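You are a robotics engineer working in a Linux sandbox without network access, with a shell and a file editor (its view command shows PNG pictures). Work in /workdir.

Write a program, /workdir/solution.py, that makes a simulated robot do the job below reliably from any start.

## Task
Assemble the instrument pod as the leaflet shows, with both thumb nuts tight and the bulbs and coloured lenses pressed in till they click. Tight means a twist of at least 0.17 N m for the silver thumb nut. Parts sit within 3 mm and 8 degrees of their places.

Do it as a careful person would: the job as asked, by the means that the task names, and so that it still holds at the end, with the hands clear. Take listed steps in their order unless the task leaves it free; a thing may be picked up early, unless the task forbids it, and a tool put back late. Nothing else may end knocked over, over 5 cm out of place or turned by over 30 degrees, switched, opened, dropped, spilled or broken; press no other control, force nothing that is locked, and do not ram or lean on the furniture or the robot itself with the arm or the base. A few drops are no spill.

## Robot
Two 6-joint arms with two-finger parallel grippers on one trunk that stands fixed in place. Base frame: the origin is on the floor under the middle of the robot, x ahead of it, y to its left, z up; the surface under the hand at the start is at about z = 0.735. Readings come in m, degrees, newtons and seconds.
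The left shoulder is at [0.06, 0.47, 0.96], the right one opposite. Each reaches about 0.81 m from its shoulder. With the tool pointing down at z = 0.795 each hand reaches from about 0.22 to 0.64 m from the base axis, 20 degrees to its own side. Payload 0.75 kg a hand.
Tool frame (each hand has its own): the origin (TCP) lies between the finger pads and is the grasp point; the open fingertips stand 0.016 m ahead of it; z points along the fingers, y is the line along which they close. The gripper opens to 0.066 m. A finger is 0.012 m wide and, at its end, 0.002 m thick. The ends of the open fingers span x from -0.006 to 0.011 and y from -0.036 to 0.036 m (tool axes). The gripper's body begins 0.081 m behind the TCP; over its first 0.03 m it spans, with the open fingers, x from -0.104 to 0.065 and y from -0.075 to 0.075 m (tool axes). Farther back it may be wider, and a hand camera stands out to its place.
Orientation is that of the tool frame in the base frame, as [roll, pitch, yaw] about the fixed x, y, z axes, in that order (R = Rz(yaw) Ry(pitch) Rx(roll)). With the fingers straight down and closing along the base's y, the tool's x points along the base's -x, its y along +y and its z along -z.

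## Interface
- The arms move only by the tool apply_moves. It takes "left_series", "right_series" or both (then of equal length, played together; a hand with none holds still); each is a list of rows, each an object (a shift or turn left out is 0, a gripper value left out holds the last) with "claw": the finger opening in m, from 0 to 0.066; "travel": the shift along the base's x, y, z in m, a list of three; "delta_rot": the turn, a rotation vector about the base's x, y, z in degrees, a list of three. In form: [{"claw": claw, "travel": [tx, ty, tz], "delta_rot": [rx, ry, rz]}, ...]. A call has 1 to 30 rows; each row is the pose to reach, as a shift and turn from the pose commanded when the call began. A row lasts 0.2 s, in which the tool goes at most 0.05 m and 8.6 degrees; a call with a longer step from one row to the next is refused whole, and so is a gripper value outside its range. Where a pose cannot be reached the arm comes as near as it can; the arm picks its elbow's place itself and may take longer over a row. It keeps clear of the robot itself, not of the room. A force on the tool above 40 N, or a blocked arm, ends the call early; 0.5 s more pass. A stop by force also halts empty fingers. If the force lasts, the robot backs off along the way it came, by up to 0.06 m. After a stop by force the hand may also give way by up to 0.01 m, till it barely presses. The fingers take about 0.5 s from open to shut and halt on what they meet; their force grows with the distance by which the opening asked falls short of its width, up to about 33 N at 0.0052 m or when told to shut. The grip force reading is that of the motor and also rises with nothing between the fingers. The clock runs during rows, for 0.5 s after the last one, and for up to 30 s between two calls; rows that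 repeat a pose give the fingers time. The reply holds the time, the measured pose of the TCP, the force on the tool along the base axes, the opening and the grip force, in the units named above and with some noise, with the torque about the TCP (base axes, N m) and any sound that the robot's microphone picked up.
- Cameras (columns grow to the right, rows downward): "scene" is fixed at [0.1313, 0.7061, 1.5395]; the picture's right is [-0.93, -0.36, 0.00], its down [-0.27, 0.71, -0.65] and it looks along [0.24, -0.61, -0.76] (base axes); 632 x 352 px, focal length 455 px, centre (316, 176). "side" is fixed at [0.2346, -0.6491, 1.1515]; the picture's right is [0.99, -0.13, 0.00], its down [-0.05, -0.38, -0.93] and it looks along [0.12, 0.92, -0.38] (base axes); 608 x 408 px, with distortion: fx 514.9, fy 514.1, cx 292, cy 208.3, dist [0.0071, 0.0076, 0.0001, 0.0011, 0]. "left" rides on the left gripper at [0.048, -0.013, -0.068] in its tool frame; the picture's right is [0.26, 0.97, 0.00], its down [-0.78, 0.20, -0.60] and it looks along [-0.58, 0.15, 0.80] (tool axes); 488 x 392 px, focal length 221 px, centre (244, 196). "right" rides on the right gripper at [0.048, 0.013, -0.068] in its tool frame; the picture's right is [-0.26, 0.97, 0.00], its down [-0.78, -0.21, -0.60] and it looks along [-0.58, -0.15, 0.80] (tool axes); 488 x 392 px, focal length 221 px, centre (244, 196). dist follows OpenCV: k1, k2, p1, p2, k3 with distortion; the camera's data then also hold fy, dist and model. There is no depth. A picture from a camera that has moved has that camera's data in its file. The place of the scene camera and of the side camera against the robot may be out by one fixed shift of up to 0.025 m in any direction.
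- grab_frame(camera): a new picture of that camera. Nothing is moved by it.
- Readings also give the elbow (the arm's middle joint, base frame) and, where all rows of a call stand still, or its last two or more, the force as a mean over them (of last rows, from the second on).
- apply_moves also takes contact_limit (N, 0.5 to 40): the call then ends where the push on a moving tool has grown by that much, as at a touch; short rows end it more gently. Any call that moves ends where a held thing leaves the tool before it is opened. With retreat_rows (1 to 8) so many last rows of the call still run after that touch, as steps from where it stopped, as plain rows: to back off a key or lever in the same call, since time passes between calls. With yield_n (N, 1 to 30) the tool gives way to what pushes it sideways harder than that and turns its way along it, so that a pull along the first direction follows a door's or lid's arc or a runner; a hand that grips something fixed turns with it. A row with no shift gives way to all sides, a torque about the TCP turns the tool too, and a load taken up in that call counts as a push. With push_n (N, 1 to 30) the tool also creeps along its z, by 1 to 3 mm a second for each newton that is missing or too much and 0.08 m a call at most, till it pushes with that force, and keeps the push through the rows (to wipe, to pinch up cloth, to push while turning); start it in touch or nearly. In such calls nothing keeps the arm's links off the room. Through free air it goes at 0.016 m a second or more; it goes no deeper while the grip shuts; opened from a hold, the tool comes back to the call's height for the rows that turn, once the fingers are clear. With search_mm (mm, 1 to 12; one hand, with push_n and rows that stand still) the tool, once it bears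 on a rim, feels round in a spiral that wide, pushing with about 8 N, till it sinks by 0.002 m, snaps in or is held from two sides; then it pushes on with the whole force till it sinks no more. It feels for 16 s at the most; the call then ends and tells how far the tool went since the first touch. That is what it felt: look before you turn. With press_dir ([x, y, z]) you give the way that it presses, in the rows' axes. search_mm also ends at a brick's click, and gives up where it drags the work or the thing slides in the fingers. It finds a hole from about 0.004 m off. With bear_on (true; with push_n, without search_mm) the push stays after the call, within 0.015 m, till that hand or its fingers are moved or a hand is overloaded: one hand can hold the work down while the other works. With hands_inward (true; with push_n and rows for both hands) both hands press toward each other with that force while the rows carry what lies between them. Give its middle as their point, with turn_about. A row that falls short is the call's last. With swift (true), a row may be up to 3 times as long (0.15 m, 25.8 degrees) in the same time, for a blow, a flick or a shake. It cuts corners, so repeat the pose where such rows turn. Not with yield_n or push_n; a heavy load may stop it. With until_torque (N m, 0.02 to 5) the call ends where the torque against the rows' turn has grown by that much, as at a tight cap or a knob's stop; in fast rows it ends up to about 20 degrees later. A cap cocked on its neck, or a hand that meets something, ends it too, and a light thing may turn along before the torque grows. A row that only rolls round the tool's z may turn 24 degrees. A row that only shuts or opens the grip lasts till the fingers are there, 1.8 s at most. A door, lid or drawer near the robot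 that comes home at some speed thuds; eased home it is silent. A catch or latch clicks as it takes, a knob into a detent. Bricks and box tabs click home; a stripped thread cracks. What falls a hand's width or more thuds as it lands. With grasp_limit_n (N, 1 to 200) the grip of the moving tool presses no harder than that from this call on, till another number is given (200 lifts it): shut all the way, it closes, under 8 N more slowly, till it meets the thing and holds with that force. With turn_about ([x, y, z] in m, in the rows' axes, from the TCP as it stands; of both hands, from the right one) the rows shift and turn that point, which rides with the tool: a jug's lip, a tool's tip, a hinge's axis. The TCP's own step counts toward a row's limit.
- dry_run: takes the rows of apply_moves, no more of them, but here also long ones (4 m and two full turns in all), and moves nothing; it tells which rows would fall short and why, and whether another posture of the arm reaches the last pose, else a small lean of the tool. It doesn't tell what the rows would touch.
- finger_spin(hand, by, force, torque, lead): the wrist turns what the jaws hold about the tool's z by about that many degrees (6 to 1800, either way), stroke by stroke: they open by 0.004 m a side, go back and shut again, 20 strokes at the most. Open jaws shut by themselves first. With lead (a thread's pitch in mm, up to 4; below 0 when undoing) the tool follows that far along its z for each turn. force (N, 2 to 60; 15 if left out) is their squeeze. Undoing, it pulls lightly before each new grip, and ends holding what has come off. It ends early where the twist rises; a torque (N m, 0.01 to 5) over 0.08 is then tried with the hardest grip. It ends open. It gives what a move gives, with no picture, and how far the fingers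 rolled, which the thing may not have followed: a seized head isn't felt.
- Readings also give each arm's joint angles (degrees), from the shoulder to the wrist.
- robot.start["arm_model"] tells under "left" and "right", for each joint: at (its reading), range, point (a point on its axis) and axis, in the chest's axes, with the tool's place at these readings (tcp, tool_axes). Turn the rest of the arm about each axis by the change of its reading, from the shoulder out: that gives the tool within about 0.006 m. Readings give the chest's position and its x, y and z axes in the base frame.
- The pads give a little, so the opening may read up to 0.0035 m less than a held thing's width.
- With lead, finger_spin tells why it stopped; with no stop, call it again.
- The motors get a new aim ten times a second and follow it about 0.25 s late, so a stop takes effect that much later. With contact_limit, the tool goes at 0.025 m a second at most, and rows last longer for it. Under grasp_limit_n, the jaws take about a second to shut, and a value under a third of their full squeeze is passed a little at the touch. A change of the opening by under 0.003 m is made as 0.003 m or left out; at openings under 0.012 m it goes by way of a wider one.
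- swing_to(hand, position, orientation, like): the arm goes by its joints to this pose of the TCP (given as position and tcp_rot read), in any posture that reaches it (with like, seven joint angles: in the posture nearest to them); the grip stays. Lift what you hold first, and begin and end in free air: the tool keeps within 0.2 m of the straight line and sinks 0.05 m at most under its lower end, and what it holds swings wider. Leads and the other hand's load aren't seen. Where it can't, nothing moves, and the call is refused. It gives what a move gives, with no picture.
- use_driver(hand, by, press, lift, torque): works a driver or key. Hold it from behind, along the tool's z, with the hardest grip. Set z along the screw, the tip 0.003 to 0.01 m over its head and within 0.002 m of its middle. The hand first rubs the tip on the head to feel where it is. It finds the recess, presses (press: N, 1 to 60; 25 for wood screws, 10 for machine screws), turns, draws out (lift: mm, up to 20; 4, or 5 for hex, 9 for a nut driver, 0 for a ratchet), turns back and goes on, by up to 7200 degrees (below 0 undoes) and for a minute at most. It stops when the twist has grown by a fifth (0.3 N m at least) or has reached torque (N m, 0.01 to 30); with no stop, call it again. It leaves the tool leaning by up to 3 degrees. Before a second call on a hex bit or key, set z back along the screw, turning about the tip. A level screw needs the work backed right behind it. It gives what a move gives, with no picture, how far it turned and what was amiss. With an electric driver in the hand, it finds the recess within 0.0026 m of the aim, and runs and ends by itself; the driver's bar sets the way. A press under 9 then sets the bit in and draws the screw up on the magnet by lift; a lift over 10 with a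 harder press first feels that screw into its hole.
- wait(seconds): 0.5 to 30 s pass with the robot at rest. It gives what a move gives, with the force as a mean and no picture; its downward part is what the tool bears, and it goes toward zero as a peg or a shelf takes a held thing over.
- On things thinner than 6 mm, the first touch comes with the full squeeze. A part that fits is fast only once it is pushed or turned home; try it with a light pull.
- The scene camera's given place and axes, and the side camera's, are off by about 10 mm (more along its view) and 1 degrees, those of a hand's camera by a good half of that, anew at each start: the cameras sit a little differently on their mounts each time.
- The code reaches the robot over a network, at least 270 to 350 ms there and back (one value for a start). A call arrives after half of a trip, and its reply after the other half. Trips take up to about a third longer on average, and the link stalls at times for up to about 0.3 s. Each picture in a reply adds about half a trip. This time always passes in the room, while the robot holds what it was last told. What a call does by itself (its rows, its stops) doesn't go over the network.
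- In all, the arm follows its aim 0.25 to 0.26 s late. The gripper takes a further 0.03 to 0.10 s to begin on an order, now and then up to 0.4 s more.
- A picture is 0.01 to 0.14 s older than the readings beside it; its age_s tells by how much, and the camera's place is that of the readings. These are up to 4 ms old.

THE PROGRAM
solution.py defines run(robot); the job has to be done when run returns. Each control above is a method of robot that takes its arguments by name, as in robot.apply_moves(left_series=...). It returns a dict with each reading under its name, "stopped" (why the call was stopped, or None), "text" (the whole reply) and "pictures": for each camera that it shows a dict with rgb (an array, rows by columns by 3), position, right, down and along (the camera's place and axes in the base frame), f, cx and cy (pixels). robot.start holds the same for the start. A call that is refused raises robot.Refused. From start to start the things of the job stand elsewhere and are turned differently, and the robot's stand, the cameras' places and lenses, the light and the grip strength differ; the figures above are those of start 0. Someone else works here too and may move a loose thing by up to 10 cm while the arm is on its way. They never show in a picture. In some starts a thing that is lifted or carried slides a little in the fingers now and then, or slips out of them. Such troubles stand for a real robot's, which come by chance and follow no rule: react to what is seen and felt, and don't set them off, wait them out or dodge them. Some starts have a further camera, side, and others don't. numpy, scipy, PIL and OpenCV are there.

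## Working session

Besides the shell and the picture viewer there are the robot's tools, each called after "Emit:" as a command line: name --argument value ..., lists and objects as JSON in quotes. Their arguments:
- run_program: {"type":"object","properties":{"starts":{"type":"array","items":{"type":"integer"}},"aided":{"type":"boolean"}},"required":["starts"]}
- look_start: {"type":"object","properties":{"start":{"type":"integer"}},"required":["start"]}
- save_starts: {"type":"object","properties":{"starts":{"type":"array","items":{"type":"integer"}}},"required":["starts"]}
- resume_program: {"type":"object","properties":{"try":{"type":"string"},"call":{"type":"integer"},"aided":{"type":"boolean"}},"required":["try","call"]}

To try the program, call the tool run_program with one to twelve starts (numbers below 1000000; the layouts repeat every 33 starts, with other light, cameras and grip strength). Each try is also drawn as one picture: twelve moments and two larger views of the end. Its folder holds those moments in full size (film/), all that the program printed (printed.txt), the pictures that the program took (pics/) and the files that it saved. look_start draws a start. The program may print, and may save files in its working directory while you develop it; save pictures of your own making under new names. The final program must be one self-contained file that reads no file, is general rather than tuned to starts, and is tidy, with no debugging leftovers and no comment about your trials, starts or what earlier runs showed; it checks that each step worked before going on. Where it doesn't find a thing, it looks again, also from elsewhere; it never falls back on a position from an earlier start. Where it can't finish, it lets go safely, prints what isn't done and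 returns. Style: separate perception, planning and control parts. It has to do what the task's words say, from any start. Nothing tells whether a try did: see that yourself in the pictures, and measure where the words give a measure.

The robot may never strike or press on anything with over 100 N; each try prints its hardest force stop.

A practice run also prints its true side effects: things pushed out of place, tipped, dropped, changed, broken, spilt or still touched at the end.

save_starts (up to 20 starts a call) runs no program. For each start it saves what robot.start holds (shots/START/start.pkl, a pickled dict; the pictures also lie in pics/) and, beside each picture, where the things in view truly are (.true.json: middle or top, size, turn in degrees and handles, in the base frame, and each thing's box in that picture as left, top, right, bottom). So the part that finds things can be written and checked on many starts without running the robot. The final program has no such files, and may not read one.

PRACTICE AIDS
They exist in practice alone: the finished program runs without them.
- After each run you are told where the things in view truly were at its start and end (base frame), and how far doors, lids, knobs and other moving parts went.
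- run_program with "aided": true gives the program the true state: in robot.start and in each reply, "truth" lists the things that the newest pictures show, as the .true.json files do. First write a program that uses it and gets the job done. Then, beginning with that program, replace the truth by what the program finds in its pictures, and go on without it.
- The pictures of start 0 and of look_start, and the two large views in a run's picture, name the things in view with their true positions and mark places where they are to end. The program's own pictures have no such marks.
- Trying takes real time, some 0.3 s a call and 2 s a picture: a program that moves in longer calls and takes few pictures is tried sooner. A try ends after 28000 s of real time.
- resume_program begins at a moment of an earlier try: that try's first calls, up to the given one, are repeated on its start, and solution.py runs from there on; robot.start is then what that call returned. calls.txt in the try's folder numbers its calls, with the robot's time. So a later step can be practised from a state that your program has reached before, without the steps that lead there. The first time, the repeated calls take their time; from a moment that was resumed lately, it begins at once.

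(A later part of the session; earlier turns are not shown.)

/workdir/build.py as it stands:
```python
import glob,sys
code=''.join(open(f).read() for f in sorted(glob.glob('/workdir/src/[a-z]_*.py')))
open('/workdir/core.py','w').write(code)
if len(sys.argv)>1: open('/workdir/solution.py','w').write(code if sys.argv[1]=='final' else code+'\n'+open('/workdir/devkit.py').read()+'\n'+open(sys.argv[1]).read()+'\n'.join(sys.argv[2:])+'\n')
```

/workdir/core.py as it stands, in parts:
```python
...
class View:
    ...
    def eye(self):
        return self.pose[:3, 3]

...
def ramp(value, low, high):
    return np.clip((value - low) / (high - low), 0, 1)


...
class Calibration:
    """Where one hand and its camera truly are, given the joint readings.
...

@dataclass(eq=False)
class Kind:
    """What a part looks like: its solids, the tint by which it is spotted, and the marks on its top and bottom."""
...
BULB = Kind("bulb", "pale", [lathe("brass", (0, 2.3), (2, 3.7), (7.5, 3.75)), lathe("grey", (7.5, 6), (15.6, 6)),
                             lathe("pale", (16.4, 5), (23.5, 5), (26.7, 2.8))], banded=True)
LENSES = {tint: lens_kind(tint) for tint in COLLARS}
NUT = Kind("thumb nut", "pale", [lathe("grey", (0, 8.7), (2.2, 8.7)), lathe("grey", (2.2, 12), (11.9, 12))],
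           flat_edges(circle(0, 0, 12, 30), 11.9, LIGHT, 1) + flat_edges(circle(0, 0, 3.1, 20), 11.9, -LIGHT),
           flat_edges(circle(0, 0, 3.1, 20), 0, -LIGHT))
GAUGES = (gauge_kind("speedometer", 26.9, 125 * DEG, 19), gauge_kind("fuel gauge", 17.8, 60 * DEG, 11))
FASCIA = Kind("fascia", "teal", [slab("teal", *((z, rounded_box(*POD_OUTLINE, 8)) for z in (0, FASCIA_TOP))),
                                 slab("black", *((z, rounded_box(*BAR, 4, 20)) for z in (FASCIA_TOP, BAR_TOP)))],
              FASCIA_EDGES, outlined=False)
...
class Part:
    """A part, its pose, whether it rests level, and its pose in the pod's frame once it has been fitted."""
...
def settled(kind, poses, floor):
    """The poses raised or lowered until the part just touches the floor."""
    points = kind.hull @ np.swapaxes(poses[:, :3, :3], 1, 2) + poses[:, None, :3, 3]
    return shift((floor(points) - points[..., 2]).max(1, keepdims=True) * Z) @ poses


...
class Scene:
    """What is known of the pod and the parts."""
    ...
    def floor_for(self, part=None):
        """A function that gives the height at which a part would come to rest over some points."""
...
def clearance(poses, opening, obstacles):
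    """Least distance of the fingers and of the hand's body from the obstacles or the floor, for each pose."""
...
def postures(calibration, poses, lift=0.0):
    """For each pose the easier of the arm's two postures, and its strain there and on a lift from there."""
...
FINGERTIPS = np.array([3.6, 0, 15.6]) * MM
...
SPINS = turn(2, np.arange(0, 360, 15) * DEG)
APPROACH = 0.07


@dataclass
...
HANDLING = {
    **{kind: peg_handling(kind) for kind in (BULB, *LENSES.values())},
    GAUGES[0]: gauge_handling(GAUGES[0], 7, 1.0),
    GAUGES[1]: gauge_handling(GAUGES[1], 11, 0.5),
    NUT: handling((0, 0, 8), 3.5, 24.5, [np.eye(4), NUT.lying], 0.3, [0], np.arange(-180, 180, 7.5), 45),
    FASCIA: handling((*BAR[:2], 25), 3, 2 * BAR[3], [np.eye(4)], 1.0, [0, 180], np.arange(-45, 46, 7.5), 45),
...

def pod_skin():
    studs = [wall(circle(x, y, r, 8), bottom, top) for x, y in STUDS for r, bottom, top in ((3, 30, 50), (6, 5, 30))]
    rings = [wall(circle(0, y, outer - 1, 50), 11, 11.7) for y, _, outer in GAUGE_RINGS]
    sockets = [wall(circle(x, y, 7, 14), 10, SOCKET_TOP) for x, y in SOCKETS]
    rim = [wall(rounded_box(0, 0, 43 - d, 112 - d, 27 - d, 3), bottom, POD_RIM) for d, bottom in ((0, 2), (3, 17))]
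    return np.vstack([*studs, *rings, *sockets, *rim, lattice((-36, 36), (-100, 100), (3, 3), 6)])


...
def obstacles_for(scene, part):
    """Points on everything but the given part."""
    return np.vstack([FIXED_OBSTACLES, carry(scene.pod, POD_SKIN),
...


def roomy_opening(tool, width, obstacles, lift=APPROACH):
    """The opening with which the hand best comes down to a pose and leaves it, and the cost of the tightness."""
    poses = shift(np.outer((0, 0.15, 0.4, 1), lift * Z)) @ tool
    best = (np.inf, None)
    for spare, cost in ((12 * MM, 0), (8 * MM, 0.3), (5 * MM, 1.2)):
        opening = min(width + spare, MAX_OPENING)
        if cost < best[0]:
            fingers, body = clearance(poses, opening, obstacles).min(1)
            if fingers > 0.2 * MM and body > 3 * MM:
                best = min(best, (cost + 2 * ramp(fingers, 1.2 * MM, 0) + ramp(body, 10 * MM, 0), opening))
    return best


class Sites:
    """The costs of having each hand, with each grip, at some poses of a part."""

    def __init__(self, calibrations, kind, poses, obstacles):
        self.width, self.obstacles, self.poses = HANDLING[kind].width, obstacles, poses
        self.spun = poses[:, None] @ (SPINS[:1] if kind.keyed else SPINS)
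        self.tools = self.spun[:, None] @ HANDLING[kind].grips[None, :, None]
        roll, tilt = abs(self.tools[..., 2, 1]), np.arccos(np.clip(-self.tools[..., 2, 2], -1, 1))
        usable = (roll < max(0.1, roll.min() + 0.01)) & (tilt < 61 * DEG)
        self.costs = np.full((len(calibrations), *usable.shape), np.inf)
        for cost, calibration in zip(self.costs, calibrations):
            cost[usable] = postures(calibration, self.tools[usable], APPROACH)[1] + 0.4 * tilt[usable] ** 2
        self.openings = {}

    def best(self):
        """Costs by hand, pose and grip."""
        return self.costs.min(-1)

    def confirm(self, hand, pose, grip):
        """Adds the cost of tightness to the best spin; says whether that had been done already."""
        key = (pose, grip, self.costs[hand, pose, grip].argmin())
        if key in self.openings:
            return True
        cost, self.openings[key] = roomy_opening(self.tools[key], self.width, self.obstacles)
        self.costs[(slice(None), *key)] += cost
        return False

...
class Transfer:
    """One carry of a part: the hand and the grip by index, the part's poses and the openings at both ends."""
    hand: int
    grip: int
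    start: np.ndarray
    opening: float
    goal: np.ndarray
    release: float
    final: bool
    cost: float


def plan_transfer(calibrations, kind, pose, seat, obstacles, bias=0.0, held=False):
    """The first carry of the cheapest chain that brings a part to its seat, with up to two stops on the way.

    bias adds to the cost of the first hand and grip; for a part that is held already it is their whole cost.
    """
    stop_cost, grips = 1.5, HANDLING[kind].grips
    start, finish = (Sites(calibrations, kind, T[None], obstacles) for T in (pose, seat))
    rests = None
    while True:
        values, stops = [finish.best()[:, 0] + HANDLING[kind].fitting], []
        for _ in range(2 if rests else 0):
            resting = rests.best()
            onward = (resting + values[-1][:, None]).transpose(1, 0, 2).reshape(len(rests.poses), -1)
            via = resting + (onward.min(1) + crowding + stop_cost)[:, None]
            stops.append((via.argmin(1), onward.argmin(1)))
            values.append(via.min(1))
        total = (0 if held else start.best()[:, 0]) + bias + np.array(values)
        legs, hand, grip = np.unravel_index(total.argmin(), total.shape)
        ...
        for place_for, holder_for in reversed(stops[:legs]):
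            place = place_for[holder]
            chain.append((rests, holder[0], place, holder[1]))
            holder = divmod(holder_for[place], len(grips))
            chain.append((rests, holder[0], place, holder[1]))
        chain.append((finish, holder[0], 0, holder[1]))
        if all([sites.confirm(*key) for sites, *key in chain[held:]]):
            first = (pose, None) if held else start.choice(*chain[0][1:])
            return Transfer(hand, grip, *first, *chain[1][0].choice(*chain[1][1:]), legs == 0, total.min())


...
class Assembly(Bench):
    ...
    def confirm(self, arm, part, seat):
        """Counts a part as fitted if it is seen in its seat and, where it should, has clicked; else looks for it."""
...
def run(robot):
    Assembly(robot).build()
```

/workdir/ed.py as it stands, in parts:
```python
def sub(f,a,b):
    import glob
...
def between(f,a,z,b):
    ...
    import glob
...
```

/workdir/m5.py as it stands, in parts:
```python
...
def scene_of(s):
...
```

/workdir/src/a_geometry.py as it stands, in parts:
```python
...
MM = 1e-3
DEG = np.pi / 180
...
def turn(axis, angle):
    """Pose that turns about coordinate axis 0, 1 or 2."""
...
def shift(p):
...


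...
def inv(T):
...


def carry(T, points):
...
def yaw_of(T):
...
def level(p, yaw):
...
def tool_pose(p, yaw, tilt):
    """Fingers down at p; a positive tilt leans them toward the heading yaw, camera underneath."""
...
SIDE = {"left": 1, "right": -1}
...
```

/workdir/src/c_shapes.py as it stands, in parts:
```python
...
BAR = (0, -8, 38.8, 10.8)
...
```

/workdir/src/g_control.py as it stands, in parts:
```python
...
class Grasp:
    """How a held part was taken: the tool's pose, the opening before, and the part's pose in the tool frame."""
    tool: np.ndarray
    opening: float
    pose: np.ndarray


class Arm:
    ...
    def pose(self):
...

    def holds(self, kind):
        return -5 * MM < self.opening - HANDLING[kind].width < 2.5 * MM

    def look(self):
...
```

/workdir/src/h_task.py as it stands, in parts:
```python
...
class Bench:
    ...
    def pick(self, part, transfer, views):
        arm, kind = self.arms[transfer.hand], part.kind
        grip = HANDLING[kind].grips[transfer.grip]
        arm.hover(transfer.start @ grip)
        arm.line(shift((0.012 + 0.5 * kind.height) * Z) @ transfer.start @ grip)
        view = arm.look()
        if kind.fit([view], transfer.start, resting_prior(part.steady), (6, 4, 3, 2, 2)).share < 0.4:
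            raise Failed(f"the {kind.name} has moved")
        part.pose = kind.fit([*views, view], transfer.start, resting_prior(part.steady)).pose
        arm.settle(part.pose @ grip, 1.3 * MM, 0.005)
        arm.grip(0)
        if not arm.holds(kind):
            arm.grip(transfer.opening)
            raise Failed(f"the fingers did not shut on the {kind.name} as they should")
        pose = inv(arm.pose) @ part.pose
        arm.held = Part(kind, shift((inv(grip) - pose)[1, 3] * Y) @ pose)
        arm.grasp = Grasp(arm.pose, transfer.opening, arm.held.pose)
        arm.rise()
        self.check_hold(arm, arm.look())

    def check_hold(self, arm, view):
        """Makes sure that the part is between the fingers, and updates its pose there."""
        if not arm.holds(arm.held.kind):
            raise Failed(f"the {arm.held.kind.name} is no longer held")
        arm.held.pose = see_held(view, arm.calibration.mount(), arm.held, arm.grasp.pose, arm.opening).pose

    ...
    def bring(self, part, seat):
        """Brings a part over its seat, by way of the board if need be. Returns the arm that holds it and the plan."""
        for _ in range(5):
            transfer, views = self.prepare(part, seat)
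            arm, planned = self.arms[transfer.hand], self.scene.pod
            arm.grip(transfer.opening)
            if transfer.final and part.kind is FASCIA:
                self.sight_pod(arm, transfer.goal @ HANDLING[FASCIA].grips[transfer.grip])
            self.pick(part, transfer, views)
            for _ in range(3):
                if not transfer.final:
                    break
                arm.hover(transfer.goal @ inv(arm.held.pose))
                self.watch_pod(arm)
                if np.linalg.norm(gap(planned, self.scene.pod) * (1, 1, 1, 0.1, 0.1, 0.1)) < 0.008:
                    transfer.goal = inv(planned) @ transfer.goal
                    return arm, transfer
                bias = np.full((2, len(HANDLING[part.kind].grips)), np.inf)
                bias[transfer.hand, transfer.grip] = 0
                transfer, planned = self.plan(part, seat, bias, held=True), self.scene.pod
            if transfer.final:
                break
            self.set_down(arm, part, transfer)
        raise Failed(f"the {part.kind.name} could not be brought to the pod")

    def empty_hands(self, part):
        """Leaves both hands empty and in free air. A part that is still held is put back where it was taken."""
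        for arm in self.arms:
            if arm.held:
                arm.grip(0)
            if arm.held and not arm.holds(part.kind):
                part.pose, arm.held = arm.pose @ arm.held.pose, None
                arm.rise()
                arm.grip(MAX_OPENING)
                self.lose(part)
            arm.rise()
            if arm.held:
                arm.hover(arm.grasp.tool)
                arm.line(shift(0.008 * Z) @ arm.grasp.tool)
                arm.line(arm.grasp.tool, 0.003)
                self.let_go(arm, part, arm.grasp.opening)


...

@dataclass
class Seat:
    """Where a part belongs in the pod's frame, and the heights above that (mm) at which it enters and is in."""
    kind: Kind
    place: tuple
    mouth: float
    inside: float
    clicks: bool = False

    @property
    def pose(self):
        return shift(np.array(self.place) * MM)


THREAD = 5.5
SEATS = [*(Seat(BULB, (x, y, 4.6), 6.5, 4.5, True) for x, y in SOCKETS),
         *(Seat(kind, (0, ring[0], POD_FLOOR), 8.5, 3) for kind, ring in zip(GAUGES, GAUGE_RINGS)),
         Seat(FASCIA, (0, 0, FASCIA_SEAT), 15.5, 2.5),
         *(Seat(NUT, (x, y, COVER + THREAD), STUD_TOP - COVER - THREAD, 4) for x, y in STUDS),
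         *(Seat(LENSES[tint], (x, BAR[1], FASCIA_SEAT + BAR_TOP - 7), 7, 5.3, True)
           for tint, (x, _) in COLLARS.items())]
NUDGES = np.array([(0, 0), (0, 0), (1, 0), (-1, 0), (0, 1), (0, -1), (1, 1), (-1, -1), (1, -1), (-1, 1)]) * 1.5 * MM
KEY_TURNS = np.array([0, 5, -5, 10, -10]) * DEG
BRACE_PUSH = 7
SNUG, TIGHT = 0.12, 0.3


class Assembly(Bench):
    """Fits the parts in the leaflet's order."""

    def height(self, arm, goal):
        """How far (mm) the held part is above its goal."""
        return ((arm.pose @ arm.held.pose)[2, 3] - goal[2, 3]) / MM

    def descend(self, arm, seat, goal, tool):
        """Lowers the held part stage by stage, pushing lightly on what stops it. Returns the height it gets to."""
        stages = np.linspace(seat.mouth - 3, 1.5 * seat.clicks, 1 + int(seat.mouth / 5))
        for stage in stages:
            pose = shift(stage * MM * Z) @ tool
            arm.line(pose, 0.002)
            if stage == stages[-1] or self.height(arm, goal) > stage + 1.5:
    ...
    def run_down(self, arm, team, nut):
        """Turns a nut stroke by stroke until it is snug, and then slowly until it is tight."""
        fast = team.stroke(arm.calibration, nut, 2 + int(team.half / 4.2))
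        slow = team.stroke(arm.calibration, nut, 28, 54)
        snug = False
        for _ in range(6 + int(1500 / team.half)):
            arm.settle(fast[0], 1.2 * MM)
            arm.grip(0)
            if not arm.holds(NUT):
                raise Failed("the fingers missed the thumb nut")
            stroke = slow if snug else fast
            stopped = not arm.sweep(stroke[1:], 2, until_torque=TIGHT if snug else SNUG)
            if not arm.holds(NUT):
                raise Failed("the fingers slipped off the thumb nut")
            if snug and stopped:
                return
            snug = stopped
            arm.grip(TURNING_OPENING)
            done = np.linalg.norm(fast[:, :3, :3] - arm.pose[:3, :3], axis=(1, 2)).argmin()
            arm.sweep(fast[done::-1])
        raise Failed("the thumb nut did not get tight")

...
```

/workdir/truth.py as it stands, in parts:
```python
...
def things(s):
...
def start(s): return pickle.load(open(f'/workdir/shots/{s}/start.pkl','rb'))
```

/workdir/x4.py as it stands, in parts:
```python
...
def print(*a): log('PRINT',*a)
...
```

```bash
cd /workdir && cat dv.py m8.py truth.py && sed -n 1,106p src/c_shapes.py
```

```text
from core import *
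import pickle,glob
from PIL import Image
np.set_printoptions(precision=2,suppress=True,linewidth=190)
U6=np.repeat([MM,DEG],3)
class Lazy(dict):
    def __missing__(e,k):
        if k!='v': raise KeyError(k)
        rgb=cv2.imdecode(e['rgb'],1).astype(np.float32)/.8 if e['rgb'].ndim<3 else e['rgb'].astype(np.float32)
        h=e['hidden'];h=np.unpackbits(h).reshape(rgb.shape[:2])>0 if h is not None and h.ndim==1 else h
        e['v']=View(rgb,221.3,np.array([243.5,195.5]),e['pose'],h);return e['v']
def load(run):
    D=pickle.load(open(f'/workdir/runs/{run}/V.pkl','rb'));D['V']=[Lazy(e,run=run) for e in D['V']];return D
def crop(v,p,r,size=240,marks=(),text=''):
    "crop of radius r (m) round the point p"
    u=v.project(p);k=size/2/(r*v.focal/np.linalg.norm(v.eye-p));M=np.array([[k,0,size/2-k*u[0]],[0,k,size/2-k*u[1]]])
    o=cv2.warpAffine(np.clip(v.rgb,0,255).astype(np.uint8),M,(size,size),flags=cv2.INTER_CUBIC)
    for pts,col in marks:
        for w in v.project(pts).reshape(-1,2): cv2.circle(o,tuple(np.round(np.clip(M@np.r_[w,1],-999,9999)).astype(int)),1 if k>3.5 else 0,col,-1)
    if text: cv2.putText(o,text,(3,14),0,.45,(255,255,0))
    return o
def sheet(tiles,cols,out='/workdir/v/a.png'):
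    tiles=list(tiles);tiles+=[tiles[0]*0]*(-len(tiles)%cols)
    Image.fromarray(np.vstack([np.hstack(tiles[i:i+cols]) for i in range(0,len(tiles),cols)])).save(out)
def overlay(v,P,sc=1,col=(255,0,255)):
    o=cv2.resize(np.clip(v.rgb,0,255).astype(np.uint8),None,fx=sc,fy=sc,interpolation=cv2.INTER_CUBIC if sc>1 else cv2.INTER_AREA)
    for u in v.project(P[View.sees(View(v.rgb,v.focal,v.centre,v.pose),P)]): 
        u=np.round((u+.5)*sc-.5).astype(int);o[u[1],u[0]]=col;o[u[1],min(u[0]+1,o.shape[1]-1)]=col
    return o
from dv import *
import time,sys
R=pickle.load(open('RUNS.pkl','rb'));T=[]
def kind_of(n): return BULB if 'bulb' in n else NUT if 'nut' in n else FASCIA if 'fascia' in n else GAUGES[0] if 'speed' in n else GAUGES[1] if 'fuel' in n else LENSES[n.split()[0]] if 'lens' in n else None
POD=slab('black',*((z,rounded_box(*POD_OUTLINE,8)) for z in(0,POD_RIM)))
for D in [R[int(k)] for k in sys.argv[1:]]:
    t0=time.time();V=[e['v'] for e in D['V'] if e['tag']=='survey'];TH=[(kind_of(n),p,t) for n,p,y,t in D['things']]
    f=find_fascia(V);print(D['V'][0]['run'],'fascia %.2f'%f.score,f.pose[:3,3]/MM,yaw_of(f.pose)/DEG,[(p/MM,t['yaw']) for K,p,t in TH if K is FASCIA],'%.1fs'%(time.time()-t0))
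    V=[masked(v,[POD]+Part(FASCIA,f.pose).solids) for v in V]
    for K,n in((GAUGES[0],1),(GAUGES[1],1),(BULB,3),(NUT,2),*[(k,1) for k in LENSES.values()]):
        t0=time.time();S=[]
        for p in spots(V,K,8 if K in(BULB,NUT) else 3):
            W=best_views(V,p,3)
            if W: S.append((recognise(W,K,p,floor_height,2),W))
        S.sort(key=lambda s:-s[0].score);o=[]
        for s,W in S[:n+2]:
            c=carry(s.pose,K.middle);d,t=min(((np.linalg.norm(c-p),t['tilt']) for k,p,t in TH if k is K),default=(1,0));o.append('%.2f:%.0fmm t%.0f/%d'%(s.score,d/MM,np.arccos(s.pose[2,2])/DEG,t))
        for s,W in S[:n]: T.append(crop(W[0],carry(s.pose,K.middle),K.radius+.014,140,[(K.edges(W[0],s.pose,2).points,(255,0,255))]))
        print('  ',K.name,'|'.join(o),'%.1fs'%(time.time()-t0))
        V=[masked(v,[x for s,_ in S[:n] if s.score>.5 for x in Part(K,s.pose).solids]) for v in V]
sheet(T,10)
import json,glob,pickle
def things(s):
    out={}
    for c in ['scene','side','left','right']:
        try: t=json.load(open(f'/workdir/shots/{s}/pics/000_{c}.true.json'))['things']
        except FileNotFoundError: continue
        for o in t: out[(o['name'],tuple(o['centre']))]=o
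    return list(out.values())
def start(s): return pickle.load(open(f'/workdir/shots/{s}/start.pkl','rb'))


# ======================================================================================
# Perception: shapes (mm). The world frame lies on top of the parts board, under the pod's usual
# place: x runs across the board toward the leaflet, y along it toward the speedometer's ring.
# ======================================================================================

TABLE_Z = -10 * MM
BOARD = (20, 0, 144.5, 300)
RACKS = ((-65, 225, 4.2), (-25, -220, 4.8))
RACK_HALF = (10.8, 56)
RACK_MIX = np.array([-0.4, 1.2, 0])
SOCKETS = ((25, -8), (0, -8), (-25, -8))
STUDS = ((0, 95), (0, -95))
GAUGE_RINGS = ((45, 28.3, 30.7), (-53, 19.3, 21.7))
FASCIA_HOLES = ((45, 26.6), (-53, 17.6))
POD_OUTLINE = (0, 0, 43, 112, 27)
POD_FLOOR = 4
POD_RIM = 17.3
FASCIA_SEAT = 18.6
SOCKET_TOP = 10.4
STUD_TOP = 50
FASCIA_TOP = 18.4
COVER = FASCIA_SEAT + FASCIA_TOP
BAR = (0, -8, 38.8, 10.8)
BAR_TOP = 28.5
COLLARS = {"green": (25, GREEN), "blue": (0, BLUE), "red": (-25, RED)}

FINGER_HULL = np.array([(x, y, z) for z, y, xs in (
    (16, 0, (-1.3, 8.4)), (16, 1.8, (-1.3, 8.4)), (-24, 3.9, (-15.5, 22.7)), (-24, 19.2, (-10, 17)),
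    (-48, 6, (-25, 32)), (-48, 29, (-16, 22)), (-68, 8, (-13, 20)), (-68, 32, (-13, 20))) for x in xs])


def box_corners(x, y, z):
    return np.array(list(itertools.product(x, y, z))) * MM


def faces(corners):
    return np.unique(ConvexHull(corners).equations.round(5), axis=0).astype(np.float32)


def board_edges():
    outline = rounded_box(*BOARD, 4, 14)
    parts = [flat_edges(outline, 0, WARM, -1), flat_edges(outline, TABLE_Z / MM, WARM, 1)]
    for x, y, hole in RACKS:
        parts += [flat_edges(circle(x, y + dy, hole, 10), 10, -LIGHT) for dy in (-45, 0, 45)]
        rack = rounded_box(x, y, *RACK_HALF, 1, 7)
        parts += [flat_edges(rack, 10, -RACK_MIX, -1), flat_edges(rack, 0, -RACK_MIX, 1)]
    return joined(parts)


def pod_edges():
    outline, on_wood = rounded_box(*POD_OUTLINE, 6), np.array([-0.8, -0.4, 0.4])
    parts = [flat_edges(outline, POD_RIM, on_wood, -1), flat_edges(outline, 0, on_wood, 1),
             flat_edges(rounded_box(0, 0, 40, 109, 24, 6), POD_RIM, -LIGHT)]
    for y, inner, outer in GAUGE_RINGS:
        parts += [flat_edges(circle(0, y, outer, 28, 20, 340), 11.7, LIGHT),
                  flat_edges(circle(0, y, inner, 28, 20, 340), 11.7, -LIGHT)]
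    for x, y in SOCKETS:
        parts += [flat_edges(circle(x, y, 7.25, 16), SOCKET_TOP, LIGHT),
                  flat_edges(circle(x, y, 4.7, 10), SOCKET_TOP, -LIGHT, 1)]
    return joined(parts)


def fascia_edges():
    bar = rounded_box(*BAR, 3.4, 6)
    parts = [flat_edges(rounded_box(*POD_OUTLINE, 6), FASCIA_TOP, GREEN, -1),
             flat_edges(rounded_box(*POD_OUTLINE, 6), 1.2, GREEN, 1),
             flat_edges(bar, BAR_TOP, -GREEN, -1), flat_edges(bar, FASCIA_TOP, -GREEN, 1)]
    parts += [flat_edges(circle(0, y, r, 28), FASCIA_TOP, -GREEN) for y, r in FASCIA_HOLES]
    parts += [flat_edges(circle(x, y, 3.4, 8), FASCIA_TOP, -LIGHT) for x, y in STUDS]
    for x, mix in COLLARS.values():
        parts += [flat_edges(circle(x, BAR[1], 9.3, 16), BAR_TOP, mix),
                  flat_edges(circle(x, BAR[1], 6.8, 12), BAR_TOP, -mix)]
    return joined(parts)


def finger_edges(opening):
    """The outlines of both fingertips in the tool frame, as the hand's camera sees them when wide open."""
    parts = []
    for side in (1, -1):
        for a, b, normal, n in (((8.7, 2.46, 14.4), (16.54, 19.18, -24), X, 20),
                                ((7.5, 0, 15.6), (-0.5, 0, 15.6), Z, 8),
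                                ((-1.78, 0.1, 14.4), (-15.51, 3.89, -24), -X, 14)):
            a, b = ((np.array(p) + opening / MM / 2 * Y) * (1, side, 1) for p in (a, b))
            parts.append(line_edges(a, b, normal, -LIGHT, n))
    return joined(parts)


def finger_corners(opening):
    """The corners (m) of each finger in the tool frame."""
    return [(FINGER_HULL * MM + opening / 2 * Y) * (1, side, 1) for side in (1, -1)]


def silhouette(view, solids, grow=0):
    """Mask of convex solids, each given by its corners."""
    mask = np.zeros(view.rgb.shape[:2], np.uint8)
    for corners in solids:
        uv = np.clip(view.project(corners), -2e4, 2e4)
        cv2.fillConvexPoly(mask, cv2.convexHull(np.round(uv).astype(np.int32)), 1)
    return cv2.dilate(mask, np.ones((2 * grow + 1,) * 2, np.uint8)) > 0


BOARD_EDGES = board_edges()
POD_EDGES = pod_edges()
FASCIA_EDGES = fascia_edges()
```

```bash
cd /workdir && python3 build.py && cat > a.py <<'E'
from m5 import *
for s in map(int,sys.argv[1:]):
    sc,cals=scene_of(s)
    for p in sc.parts:
        K=p.kind
        if K is FASCIA or K in GAUGES: continue
        p.pose=settled(K,p.pose[None],sc.floor_for(p))[0]
        ob=obstacles_for(sc,p);S=Sites(cals,K,p.pose[None],ob);n0=np.isfinite(S.costs).sum((1,2,3))
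        best=None
        for it in range(300):
            c=S.best()[:,0];h,g=np.unravel_index(c.argmin(),c.shape)
            if not np.isfinite(c.min()): break
            if S.confirm(h,0,g): best=c.min();break
        if best is None or best>2:
            T=S.tools[0][np.isfinite(Sites(cals,K,p.pose[None],ob).costs[:,0]).any(0)]
            cl=np.array([clearance(shift(np.outer((0,.15,.4,1),APPROACH*Z))@t,HANDLING[K].width+5*MM,ob).min(1) for t in T[::max(1,len(T)//40)]])/MM if len(T) else np.zeros((1,2))
            print(s,K.name,p.middle/MM,'axis',p.pose[:3,2],'reach',n0,'best',best,'max clear',cl.max(0),cl[cl.min(1).argmax()])
E
time python3 a.py $(seq 0 32) 2>&1 | cut -c1-200
```

```text
0 red lens [ 176.33 -132.29   -3.71] axis [-0.89  0.45  0.  ] reach [8 0] best None max clear [-6.51  1.  ] [-8.54 -1.03]
1 bulb [-141.     89.     -4.01] axis [-0.03 -1.    0.  ] reach [0 0] best None max clear [0. 0.] [0. 0.]
2 red lens [ 177.   -189.     -3.71] axis [0.24 0.97 0.  ] reach [0 8] best None max clear [-2.    5.47] [-2.    4.91]
4 red lens [ -50.   -183.      6.29] axis [0.45 0.89 0.  ] reach [ 0 27] best None max clear [ 0.31 63.65] [0.08 1.59]
7 thumb nut [ 176.59 -196.76    1.98] axis [0.07 1.   0.  ] reach [ 0 13] best None max clear [-3.06  5.3 ] [-3.06  5.3 ]
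7 blue lens [ -50.42 -309.82   -3.71] axis [-1.   -0.09  0.  ] reach [ 0 24] best None max clear [-3.34 63.05] [-3.34 36.82]
8 blue lens [-141.    -54.     -0.76] axis [-0.1  -0.07 -0.99] reach [38  0] best None max clear [-1.73  8.04] [-1.73  3.26]
9 bulb [-79.   309.    -0.49] axis [-0.89 -0.45  0.  ] reach [27  0] best None max clear [-1.37 55.05] [-1.37  1.37]
10 thumb nut [ 172.18 -162.68    1.75] axis [ 0.76 -0.2   0.62] reach [0 0] best None max clear [0. 0.] [0. 0.]
11 bulb [-63.43 310.59  -4.01] axis [-0.84  0.54  0.  ] reach [28  0] best None max clear [-1.58 58.61] [-1.58  1.29]
11 red lens [ -38.27 -157.04    6.29] axis [1.   0.02 0.  ] reach [17 19] best None max clear [-0.32 49.39] [-0.32 30.57]
12 bulb [-118.17   54.86    5.99] axis [-0.33 -0.95  0.  ] reach [8 0] best 2.0914045084314825 max clear [ 1.16 12.95] [ 1.16 11.89]
13 thumb nut [181.   -42.    -4.05] axis [0. 0. 1.] reach [ 0 22] best None max clear [-4.36 18.38] [-4.36 -0.4 ]
13 red lens [ 195.   -104.     -3.71] axis [-0.41  0.91  0.  ] reach [0 0] best None max clear [0. 0.] [0. 0.]
16 green lens [  52.84 -310.04   -3.71] axis [0.5  0.87 0.  ] reach [ 0 28] best None max clear [-1.11 58.73] [-1.29  1.59]
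17 thumb nut [  91.47 -312.8     1.98] axis [-1.   -0.05  0.  ] reach [ 0 22] best None max clear [-1.92 74.08] [-1.92 74.08]
17 red lens [  69.42 -138.16    6.29] axis [ 0.71 -0.71  0.  ] reach [5 0] best None max clear [2.23 0.65] [2.23 0.65]
24 bulb [-102.32   54.48    5.99] axis [0.93 0.37 0.  ] reach [8 0] best 2.220058090103698 max clear [1.16 8.57] [1.1  8.57]
24 bulb [-64.69 313.86  -4.01] axis [-0.6 -0.8  0. ] reach [8 0] best 2.733714651616877 max clear [ 1.16 26.39] [ 1.16 26.39]
25 thumb nut [ 134.59 -311.05    1.98] axis [-1. -0.  0.] reach [ 0 20] best None max clear [-1.92 74.08] [-1.92 26.08]
25 green lens [-155.7   -95.95   -3.71] axis [0.33 0.95 0.  ] reach [0 0] best None max clear [0. 0.] [0. 0.]
26 thumb nut [201.79 -43.83  -4.05] axis [0. 0. 1.] reach [0 3] best None max clear [ -8.19 -15.83] [ -8.19 -15.83]
28 bulb [-106.94  291.26    5.99] axis [-0.63 -0.78  0.  ] reach [0 0] best None max clear [0. 0.] [0. 0.]
28 bulb [-110.98    2.29    5.99] axis [0.81 0.59 0.  ] reach [0 0] best None max clear [0. 0.] [0. 0.]
30 blue lens [-148.     15.     -0.76] axis [ 0.11 -0.05 -0.99] reach [45 28] best None max clear [-0.41 33.94] [-0.41 16.36]
30 red lens [195.   -99.    -3.71] axis [0.5  0.87 0.  ] reach [0 2] best None max clear [ 1.02 -8.41] [ 1.02 -8.41]
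31 green lens [  41.   -308.     -3.71] axis [-0.91 -0.42  0.  ] reach [ 0 11] best None max clear [-1.09 59.89] [-1.31  1.59]
real	0m6.619s
user	0m6.599s
sys	0m0.081s
```

```bash
cd /workdir && cat ed.py && cat > b.py <<'E'
from ed import *
between('f','@dataclass\nclass Handling','def pod_skin','''@dataclass
class Grip:
    """A way to hold a part: the tool's pose in its frame, its width there, and the costs anywhere and at its seat."""
    tool: np.ndarray
    width: float
    cost: float
    fitting: float = np.inf


@dataclass
class Handling:
    """The ways to hold a kind of part, how it can rest on a level top, and its weight."""
    grips: list
    rests: list
    weight: float


def grip_at(point, bite, azimuth=0, pitch=0, offset=FINGERTIPS[0]):
    """The tool's pose in a part's frame when the fingertips reach past a point by the bite (mm, degrees)."""
    fingertips = np.array([offset, 0, FINGERTIPS[2] - bite * MM])
    return tool_pose(np.array(point) * MM, azimuth * DEG, pitch * DEG) @ shift(-fingertips)


def grips_across(point, bite, width, azimuths, pitches, cost=0.0, steepest=-1):
    """Grips across a part's axis. At the seat the camera should look down on it, as it does at a negative pitch."""
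    return [Grip(grip_at(point, bite, azimuth, pitch), width, cost,
                 0.3 * ((pitch + 15) / 45) ** 2 + 2 * ramp(pitch, 0, 30) if abs(pitch) <= steepest else np.inf)
            for azimuth in azimuths for pitch in pitches]


def grips_along(kind, bite):
    """Grips from end to end, which only serve to get a part out of a tight spot."""
    return [Grip(shift(kind.middle) @ turn(0, np.pi / 2) @ grip_at(0 * Z, bite, azimuth), kind.height, 1.0)
            for azimuth in (0, 180)]


def peg_handling(kind):
    width = 2 * kind.radius
    return Handling(grips_across((0, 0, 14.5), 2, width, [0], np.arange(-150, 151, 7.5), steepest=55)
                    + grips_across((0, 0, 10.5), 1.5, width, [0], np.arange(-180, 180, 15), 0.6)
                    + grips_along(kind, 2.5), [kind.lying], 0.05)


def gauge_handling(kind, bite, weight):
    return Handling(grips_across((0, 0, 26), bite, 2 * kind.radius, np.arange(0, 360, 15), np.arange(-45, 46, 15),
                                 steepest=45), [np.eye(4)], weight)


HANDLING = {
    **{kind: peg_handling(kind) for kind in (BULB, *LENSES.values())},
    GAUGES[0]: gauge_handling(GAUGES[0], 7, 1.0),
    GAUGES[1]: gauge_handling(GAUGES[1], 11, 0.5),
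    NUT: Handling(grips_across((0, 0, 8), 3.5, NUT_WIDTH, [0], np.arange(-135, 136, 7.5), steepest=45)
                  + grips_across((0, 0, 11), 2.5, NUT_WIDTH, [0], np.arange(-60, 61, 7.5), 1.0)
                  + grips_across((0, 0, 4.5), 2.5, NUT_WIDTH, [0], np.arange(105, 256, 15), 0.6)
                  + grips_along(NUT, -2), [np.eye(4), NUT.lying], 0.3),
    FASCIA: Handling(grips_across((*BAR[:2], 25), 3, 2 * BAR[3] * MM, [0, 180], np.arange(-45, 46, 7.5), steepest=45),
                     [np.eye(4)], 1.0),
}


''')
sub('f','APPROACH = 0.07\n','APPROACH = 0.07\nNUT_WIDTH = 24.5 * MM\n')
sub('f','''    poses = shift(np.outer((0, 0.15, 0.4, 1), lift * Z)) @ tool''','''    poses = shift(np.outer((0, 0.07, 0.15, 0.4, 1), APPROACH * Z)) @ tool''')
sub('f','def roomy_opening(tool, width, obstacles, lift=APPROACH):','def roomy_opening(tool, width, obstacles):')
between('f','class Sites:','    def best(self)','''class Sites:
    """The costs of having each hand, with each grip, at some poses of a part. A round part is gripped at any spin."""

    def __init__(self, calibrations, kind, poses, obstacles, most_roll=6 * DEG):
        self.kind, self.grips, self.obstacles, self.poses = kind, HANDLING[kind].grips, obstacles, poses
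        self.spun = poses[:, None] @ (SPINS[:1] if kind.keyed else SPINS)
        self.tools = self.spun[:, None] @ np.array([grip.tool for grip in self.grips])[None, :, None]
        roll, tilt = abs(self.tools[..., 2, 1]), np.arccos(np.clip(-self.tools[..., 2, 2], -1, 1))
        usable = (roll < np.sin(most_roll)) & (tilt < 61 * DEG)
        awkward = 0.4 * tilt ** 2 + 2 * roll + np.array([grip.cost for grip in self.grips])[:, None] / 2
        self.costs = np.full((len(calibrations), *usable.shape), np.inf)
        for cost, calibration in zip(self.costs, calibrations):
            cost[usable] = postures(calibration, self.tools[usable], APPROACH)[1] + awkward[usable]
        self.openings = {}

''')
sub('f','''        cost, self.openings[key] = roomy_opening(self.tools[key], self.width, self.obstacles)
''','''        obstacles = np.vstack([self.obstacles, carry(self.spun[pose, key[2]], self.kind.skin)])
        cost, self.openings[key] = roomy_opening(self.tools[key], self.grips[grip].width, obstacles)
''')
sub('f','''    """One carry of a part: the hand and the grip by index, the part's poses and the openings at both ends."""
    hand: int
    grip: int
''','''    """One carry of a part: the hand by index, the grip, and the part's poses and the openings at both ends."""
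    hand: int
    grip: Grip
''')
sub('f','''    start, finish = (Sites(calibrations, kind, T[None], obstacles) for T in (pose, seat))
''','''    start = Sites(calibrations, kind, pose[None], obstacles, 38 * DEG)
    finish = Sites(calibrations, kind, seat[None], obstacles)
''')
sub('f','''finish.best()[:, 0] + HANDLING[kind].fitting]''','''finish.best()[:, 0] + [grip.fitting for grip in grips]]''')
sub('f','''            return Transfer(hand, grip, *first''','''            return Transfer(hand, grips[grip], *first''')
sub('f','''@dataclass
class Grip:''','''@dataclass(eq=False)
class Grip:''')
# control
sub('g','''    def holds(self, kind):
        return -5 * MM < self.opening - HANDLING[kind].width < 2.5 * MM
''','''    def grips(self, width):
        return -5 * MM < self.opening - width < 2.5 * MM

    def holds(self):
        return self.held is not None and self.grips(self.grasp.width)
''')
sub('g','''    """How a held part was taken: the tool's pose, the opening before, and the part's pose in the tool frame."""
    tool: np.ndarray
    opening: float
''','''    """How a held part was taken: the tool's pose, the opening before, its width and its pose in the tool frame."""
    tool: np.ndarray
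    opening: float
    width: float
''')
between('g','    @property\n    def twist','    def grips','')
sub('h','''        arm, kind = self.arms[transfer.hand], part.kind
        grip = HANDLING[kind].grips[transfer.grip]
''','''        arm, kind, grip = self.arms[transfer.hand], part.kind, transfer.grip.tool
''')
sub('h','''        if not arm.holds(kind):
            arm.grip(transfer.opening)''','''        if not arm.grips(transfer.grip.width):
            arm.grip(transfer.opening)''')
sub('h','Grasp(arm.pose, transfer.opening, arm.held.pose)','Grasp(arm.pose, transfer.opening, transfer.grip.width, arm.held.pose)')
sub('h','if not arm.holds(arm.held.kind):','if not arm.holds():')
sub('h','transfer.goal @ HANDLING[FASCIA].grips[transfer.grip])','transfer.goal @ transfer.grip.tool)')
sub('h','''                bias = np.full((2, len(HANDLING[part.kind].grips)), np.inf)
                bias[transfer.hand, transfer.grip] = 0
''','''                bias = np.full((2, len(HANDLING[part.kind].grips)), np.inf)
                bias[transfer.hand, HANDLING[part.kind].grips.index(transfer.grip)] = 0
''')
sub('h','if arm.held and not arm.holds(part.kind):','if arm.held and not arm.holds():')
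s=open('src/h_task.py').read().replace('arm.holds(NUT)','arm.grips(NUT_WIDTH)');open('src/h_task.py','w').write(s)
E
python3 b.py && python3 build.py && cat > m5.py <<'E'
from dv import *
import time,truth,sys
t0=time.time()
def scene_of(s,flip=0):
    th=truth.things(s)
    b=[t for t in th if 'board' in t['name']][0];W=inv(level([*b['centre'][:2],.745],(b['yaw']+90)*DEG)@shift([-.02,0,0]))
    cals=[]
    for h in SIDE:
        c=Calibration(h,np.eye(4),W);cals.append(c)
    sc=Scene()
    for t in th:
        n=t['name'];K=BULB if 'bulb' in n else NUT if 'nut' in n else FASCIA if 'fascia' in n else GAUGES[0] if 'speed' in n else GAUGES[1] if 'fuel' in n else LENSES[n.split()[0]] if 'lens' in n else None
        if not K: continue
        yaw=t['yaw']*DEG+yaw_of(W)+(90*DEG if K.keyed else 180*DEG if 'lens' in n else 0)+flip*np.pi*(not K.keyed and 80<t['tilt']<100)
        sc.parts.append(Part(K,level(carry(W,t['centre']),yaw)@turn(1,t['tilt']*DEG*(not K.keyed))@shift(-K.middle)))
    for p in sc.parts:
        if not p.kind.keyed: p.pose=settled(p.kind,p.pose[None],sc.floor_for(p))[0]
    return sc,cals
def seats(): return [(s.kind,s.pose) for s in SEATS]
def tl(T): return np.arccos(np.clip(-T[2,2],-1,1))/DEG*np.sign(-T[2,0]+1e-6)
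if __name__=='__main__':
  for s in map(int,sys.argv[1:]):
    sc,cals=scene_of(s%100,s//100);out=[];t0=time.time()
    for K,seat in seats():
        p=[p for p in sc.parts if p.kind is K and p.seat is None][0];o=K.name[:4]+':';worst=0
        for leg in range(4):
            try: tr=plan_transfer(cals,K,p.pose,seat,obstacles_for(sc,p))
            except Failed: o+='FAIL%s'%(p.middle/MM).round();worst=99;break
            A=tr.start@tr.grip.tool;r=np.arcsin(abs(A[2,1]))/DEG
            o+='LR'[tr.hand]+'%.0f%s/%.0f%s(%.1f)'%(tl(A),'r%.0f'%r if r>7 else '',tl(tr.goal@tr.grip.tool),'*%.1f'%tr.grip.cost if tr.grip.cost else '',tr.cost);p.pose=tr.goal;worst=max(worst,tr.cost+5*(tr.grip.cost>0 or r>7))
            if tr.final: break
        p.seat=seat;p.pose=seat
        if worst>4.5: out.append(o)
    print(s,'%.0fs'%(time.time()-t0),*out,flush=True)
E
(python3 m5.py $(seq 0 2 32) > v/p0.txt 2>&1 &  python3 m5.py $(seq 1 2 32) > v/p1.txt 2>&1; wait); sort -n v/p0.txt v/p1.txt | cut -c1-260
```

```text
def sub(f,a,b):
    import glob
    f=glob.glob('/workdir/src/%s_*.py'%f)[0] if len(f)==1 else f
    s=open(f).read();assert s.count(a)==1,(f,a[:60],s.count(a));open(f,'w').write(s.replace(a,b))
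def between(f,a,z,b):
    "replaces from a up to (not including) z"
    import glob
    f=glob.glob('/workdir/src/%s_*.py'%f)[0] if len(f)==1 else f
    s=open(f).read();assert s.count(a)==1,(f,a[:60],s.count(a));i=s.index(a);j=s.index(z,i+len(a)) if z else len(s);open(f,'w').write(s[:i]+b+s[j:])
Still running in the background as job /tmp/bash_jobs.1000/de2748ad7409 (pid 7123).bash:  7134 Killed                     python3 m5.py $(seq 1 2 32) > v/p1.txt 2>&1
```

```bash
cd /workdir && free -m; cat v/p0.txt v/p1.txt | cut -c1-260; ps aux | grep m5.py | head -3; cat /sys/fs/cgroup/memory.max
```

```text
               total        used        free      shared  buff/cache   available
Mem:            3984         538        3528          13          84        3446
Swap:              0           0           0
0 43s red :FAIL[ 176. -132.   -4.]
2 26s red :FAIL[ 177. -189.   -4.]
4 27s red :R30/0*1.0(3.3)R45/-45(0.6)
6 56s
8 69s bulb:L-15/-15*0.6(3.6)L45/-45(1.5) blue:FAIL[-141.  -54.   -1.]
10 124s thum:R-38r34/30*1.0(6.5)L45/-45(0.8)
12 59s bulb:L15/0*1.0(4.0)L45/-45(1.5)
14 30s
16 15s bulb:L47r15/-45(1.6) gree:FAIL[  53. -310.   -4.]
18 67s
20 21s
22 45s
1 50s bulb:L15/0*1.0(3.9)L45/-45(1.2)
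3 33s
5 32s
agent     7162  0.0  0.0   3452   516 ?        D    01:54   0:00 grep m5.pycat: /sys/fs/cgroup/memory.max: No such file or directory
```

```bash
cd /workdir && pkill -f m5.py; sed -n 1,186p src/a_geometry.py | sed -n 85,186p; grep -n "def joints" -A22 src/d_calibration.py
```

```text
def wrap(angle):
    return (angle + np.pi) % (2 * np.pi) - np.pi


def yaw_of(T):
    return np.arctan2(T[1, 0], T[0, 0])


def level(p, yaw):
    return shift(p) @ turn(2, yaw)


def tool_pose(p, yaw, tilt):
    """Fingers down at p; a positive tilt leans them toward the heading yaw, camera underneath."""
    return shift(p) @ turn(2, yaw) @ turn(1, np.pi - np.asarray(tilt))


# ======================================================================================
# Arm model
# ======================================================================================

SIDE = {"left": 1, "right": -1}
UPPER_ARM = np.array([0.05955, 0, 0.3])
FOREARM = 0.3
WRIST_TO_TCP = 0.1997
JOINT_AXES = (2, 1, 1, 2, 1, 2)
JOINT_LIMITS = np.array([[-175, 175], [-104, 70], [2, 178], [-175, 175], [-105, 126], [-175, 175]]) * DEG
READ_INDEX = [0, 1, 3, 4, 5, 6]
READ_SIGN = {"left": np.array([-1, 1, 1, -1, 1, -1]), "right": np.ones(6)}
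MAX_OPENING = 0.066


def shoulder(hand):
    return np.array([0.06, 0.47 * SIDE[hand], 0.96])


def joint_frames(hand, q):
    """The frames of the six joints and of the tool."""
    links = (shoulder(hand), 0 * Z, UPPER_ARM, FOREARM * Z, 0 * Z, 0 * Z)
    T, frames = np.eye(4), []
    for j in range(6):
        T = T @ shift(links[j]) @ turn(JOINT_AXES[j], q[..., j])
        frames.append(T)
    return frames + [T @ shift(WRIST_TO_TCP * Z)]


def forward(hand, q):
    return joint_frames(hand, q)[-1]


def jacobian(hand, q, point=None):
    """Motion of a point on the tool (the TCP by default) and turn of the tool for each joint."""
    frames = joint_frames(hand, q)
    point = frames[-1][:3, 3] if point is None else point
    axes = np.array([F[:3, a] for F, a in zip(frames, JOINT_AXES)])
    origins = np.array([F[:3, 3] for F in frames[:6]])
    return np.hstack([np.cross(axes, point - origins), axes]).T


def inverse(hand, T, bend=1):
    """Joint angles with the elbow up and the wrist bent to the given side; NaN if out of reach."""
    w = T[..., :3, 3] - WRIST_TO_TCP * T[..., :3, 2] - shoulder(hand)
    upper, crank = np.linalg.norm(UPPER_ARM), np.arctan2(UPPER_ARM[0], UPPER_ARM[2])
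    c = ((w ** 2).sum(-1) - upper ** 2 - FOREARM ** 2) / (2 * upper * FOREARM)
    elbow = np.arccos(np.where(abs(c) <= 1, c, np.nan))
    q0 = np.arctan2(w[..., 1], w[..., 0])
    q1 = (np.arctan2(np.hypot(w[..., 0], w[..., 1]), w[..., 2])
          - np.arctan2(FOREARM * np.sin(elbow), upper + FOREARM * c) - crank)
    q2 = elbow + crank
    M = inv(turn(2, q0) @ turn(1, q1 + q2)) @ T
    q3 = np.arctan2(bend * M[..., 1, 2], bend * M[..., 0, 2])
    q4 = bend * np.arccos(np.clip(M[..., 2, 2], -1, 1))
    q5 = np.arctan2(bend * M[..., 2, 1], -bend * M[..., 2, 0])
    return np.stack([q0, q1, q2, q3, q4, q5], -1)


def weight_levers(hand, q):
    """Levers (m) of the arm's weight about the joints: at the elbow, the wrist and the TCP."""
    frames = joint_frames(hand, q)

    def lever(j, k):
        arm = frames[k][..., :3, 3] - frames[j][..., :3, 3]
        return -(np.cross(arm, Z) * frames[j][..., :3, JOINT_AXES[j]]).sum(-1)

    return np.stack([lever(1, 2), lever(1, 3), lever(2, 3), lever(3, 6), lever(4, 6)], -1)


def read_pose(reply, hand):
    T = shift(reply[hand + "_position"])
    T[:3, :3] = Rotation.from_euler("xyz", reply[hand + "_tcp_rot"], degrees=True).as_matrix()
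    return T


def read_joints(reply, hand):
    """The rounded joint readings, sharpened with the finer readings of the TCP and the elbow."""
    q = np.array(reply[hand + "_joint angles"])[READ_INDEX] * READ_SIGN[hand] * DEG
    frames = joint_frames(hand, q)
    elbow = frames[2][:3, 3]
    A = np.vstack([jacobian(hand, q), jacobian(hand, q, elbow)[:3] * [1, 1, 0, 0, 0, 0], np.eye(6)])
    b = np.r_[gap(frames[-1], read_pose(reply, hand)), reply[hand + "_elbow"] - elbow, np.zeros(6)]
    noise = np.repeat([5e-5, 6e-4, 7e-5, 6e-4], [3, 3, 3, 6])
    return q + np.linalg.lstsq(A / noise[:, None], b / noise, rcond=None)[0]
189:    def joints(self, T, bend):
190-        """The joint readings at which the tool truly has the pose T."""
191-        q = inverse(self.hand, inv(self.base()) @ T, bend)
192-        return q - self.offsets(q - np.r_[0, self.x[6:11]], self.x)
193-
194-    def wrist_bend(self, q):
195-        return q[..., 4] + self.x[9]
196-
197-    def shoulder(self):
198-        return carry(self.base(), shoulder(self.hand))
199-
200-    def add(self, q, fit):
201-        """Takes in a fitted camera pose: in the world at the joint readings q, or on the hand if q is None."""
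202-        information = fit.information @ np.linalg.inv(np.eye(6) + self.SCATTER @ fit.information)
203-        values, vectors = np.linalg.eigh((information + information.T) / 2)
204-        self.sightings.append((q, fit.pose, np.sqrt(np.maximum(values, 0))[:, None] * vectors.T))
205-        for _ in range(3):
206-            errors = self.errors(self.x)
207-            weight = 1 / np.sqrt(1 + (errors ** 2).sum(1, keepdims=True) / max(25, np.median((errors ** 2).sum(1))))
208-            steps = np.diag(self.UNCERTAINTY * 1e-4)
209-            J = np.stack([((self.errors(self.x + s) - errors) * weight).ravel() * 1e4 for s in steps], 1)
210-            self.x = self.x - self.UNCERTAINTY * np.linalg.solve(
211-                J.T @ J + np.eye(len(self.x)), J.T @ (errors * weight).ravel() + self.x / self.UNCERTAINTY)
```

```bash
cd /workdir && timeout 300 python3 -c "
import cProfile,pstats,sys,runpy
sys.argv=['m5.py','4']
cProfile.run('runpy.run_path(\"m5.py\",run_name=\"__main__\")','v/prof')
pstats.Stats('v/prof').sort_stats('cumtime').print_stats(22)" | cut -c1-150 | tail -30
```

```text
         2317570 function calls (2301639 primitive calls) in 22.524 seconds

   Ordered by: cumulative time
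   List reduced from 2368 to 22 due to restriction <22>

   ncalls  tottime  percall  cumtime  percall filename:lineno(function)
    425/1    0.011    0.000   22.525   22.525 {built-in method builtins.exec}
        1    0.000    0.000   22.525   22.525 <string>:1(<module>)
        1    0.000    0.000   22.525   22.525 <frozen runpy>:269(run_path)
        1    0.000    0.000   22.521   22.521 <frozen runpy>:91(_run_module_code)
        1    0.000    0.000   22.521   22.521 <frozen runpy>:65(_run_code)
        1    0.003    0.003   22.521   22.521 m5.py:1(<module>)
       13    0.227    0.017   20.955    1.612 /workdir/core.py:1517(plan_transfer)
   135257   10.845    0.000   10.845    0.000 {method 'reduce' of 'numpy.ufunc' objects}
       28    0.567    0.020    9.322    0.333 /workdir/core.py:1460(__init__)
       56    0.180    0.003    8.648    0.154 /workdir/core.py:1283(postures)
    59958    0.037    0.000    8.534    0.000 {method 'min' of 'numpy.ndarray' objects}
     1408    0.003    0.000    7.982    0.006 /workdir/core.py:1472(best)
      224    0.068    0.000    5.161    0.023 /workdir/core.py:1274(strain)
      224    0.497    0.002    4.931    0.022 /workdir/core.py:1264(body_room)
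      448    2.405    0.005    3.398    0.008 /workdir/core.py:121(joint_frames)
      224    0.154    0.001    3.223    0.014 /workdir/core.py:656(joints)
     1394    0.018    0.000    2.742    0.002 /workdir/core.py:1476(confirm)
      684    0.025    0.000    2.681    0.004 /workdir/core.py:1444(roomy_opening)
     1515    0.832    0.001    2.583    0.002 /workdir/core.py:1230(clearance)
      224    0.816    0.004    2.475    0.011 /workdir/core.py:1249(arm_balls)
      224    0.057    0.000    2.297    0.010 /workdir/core.py:641(offsets)
```

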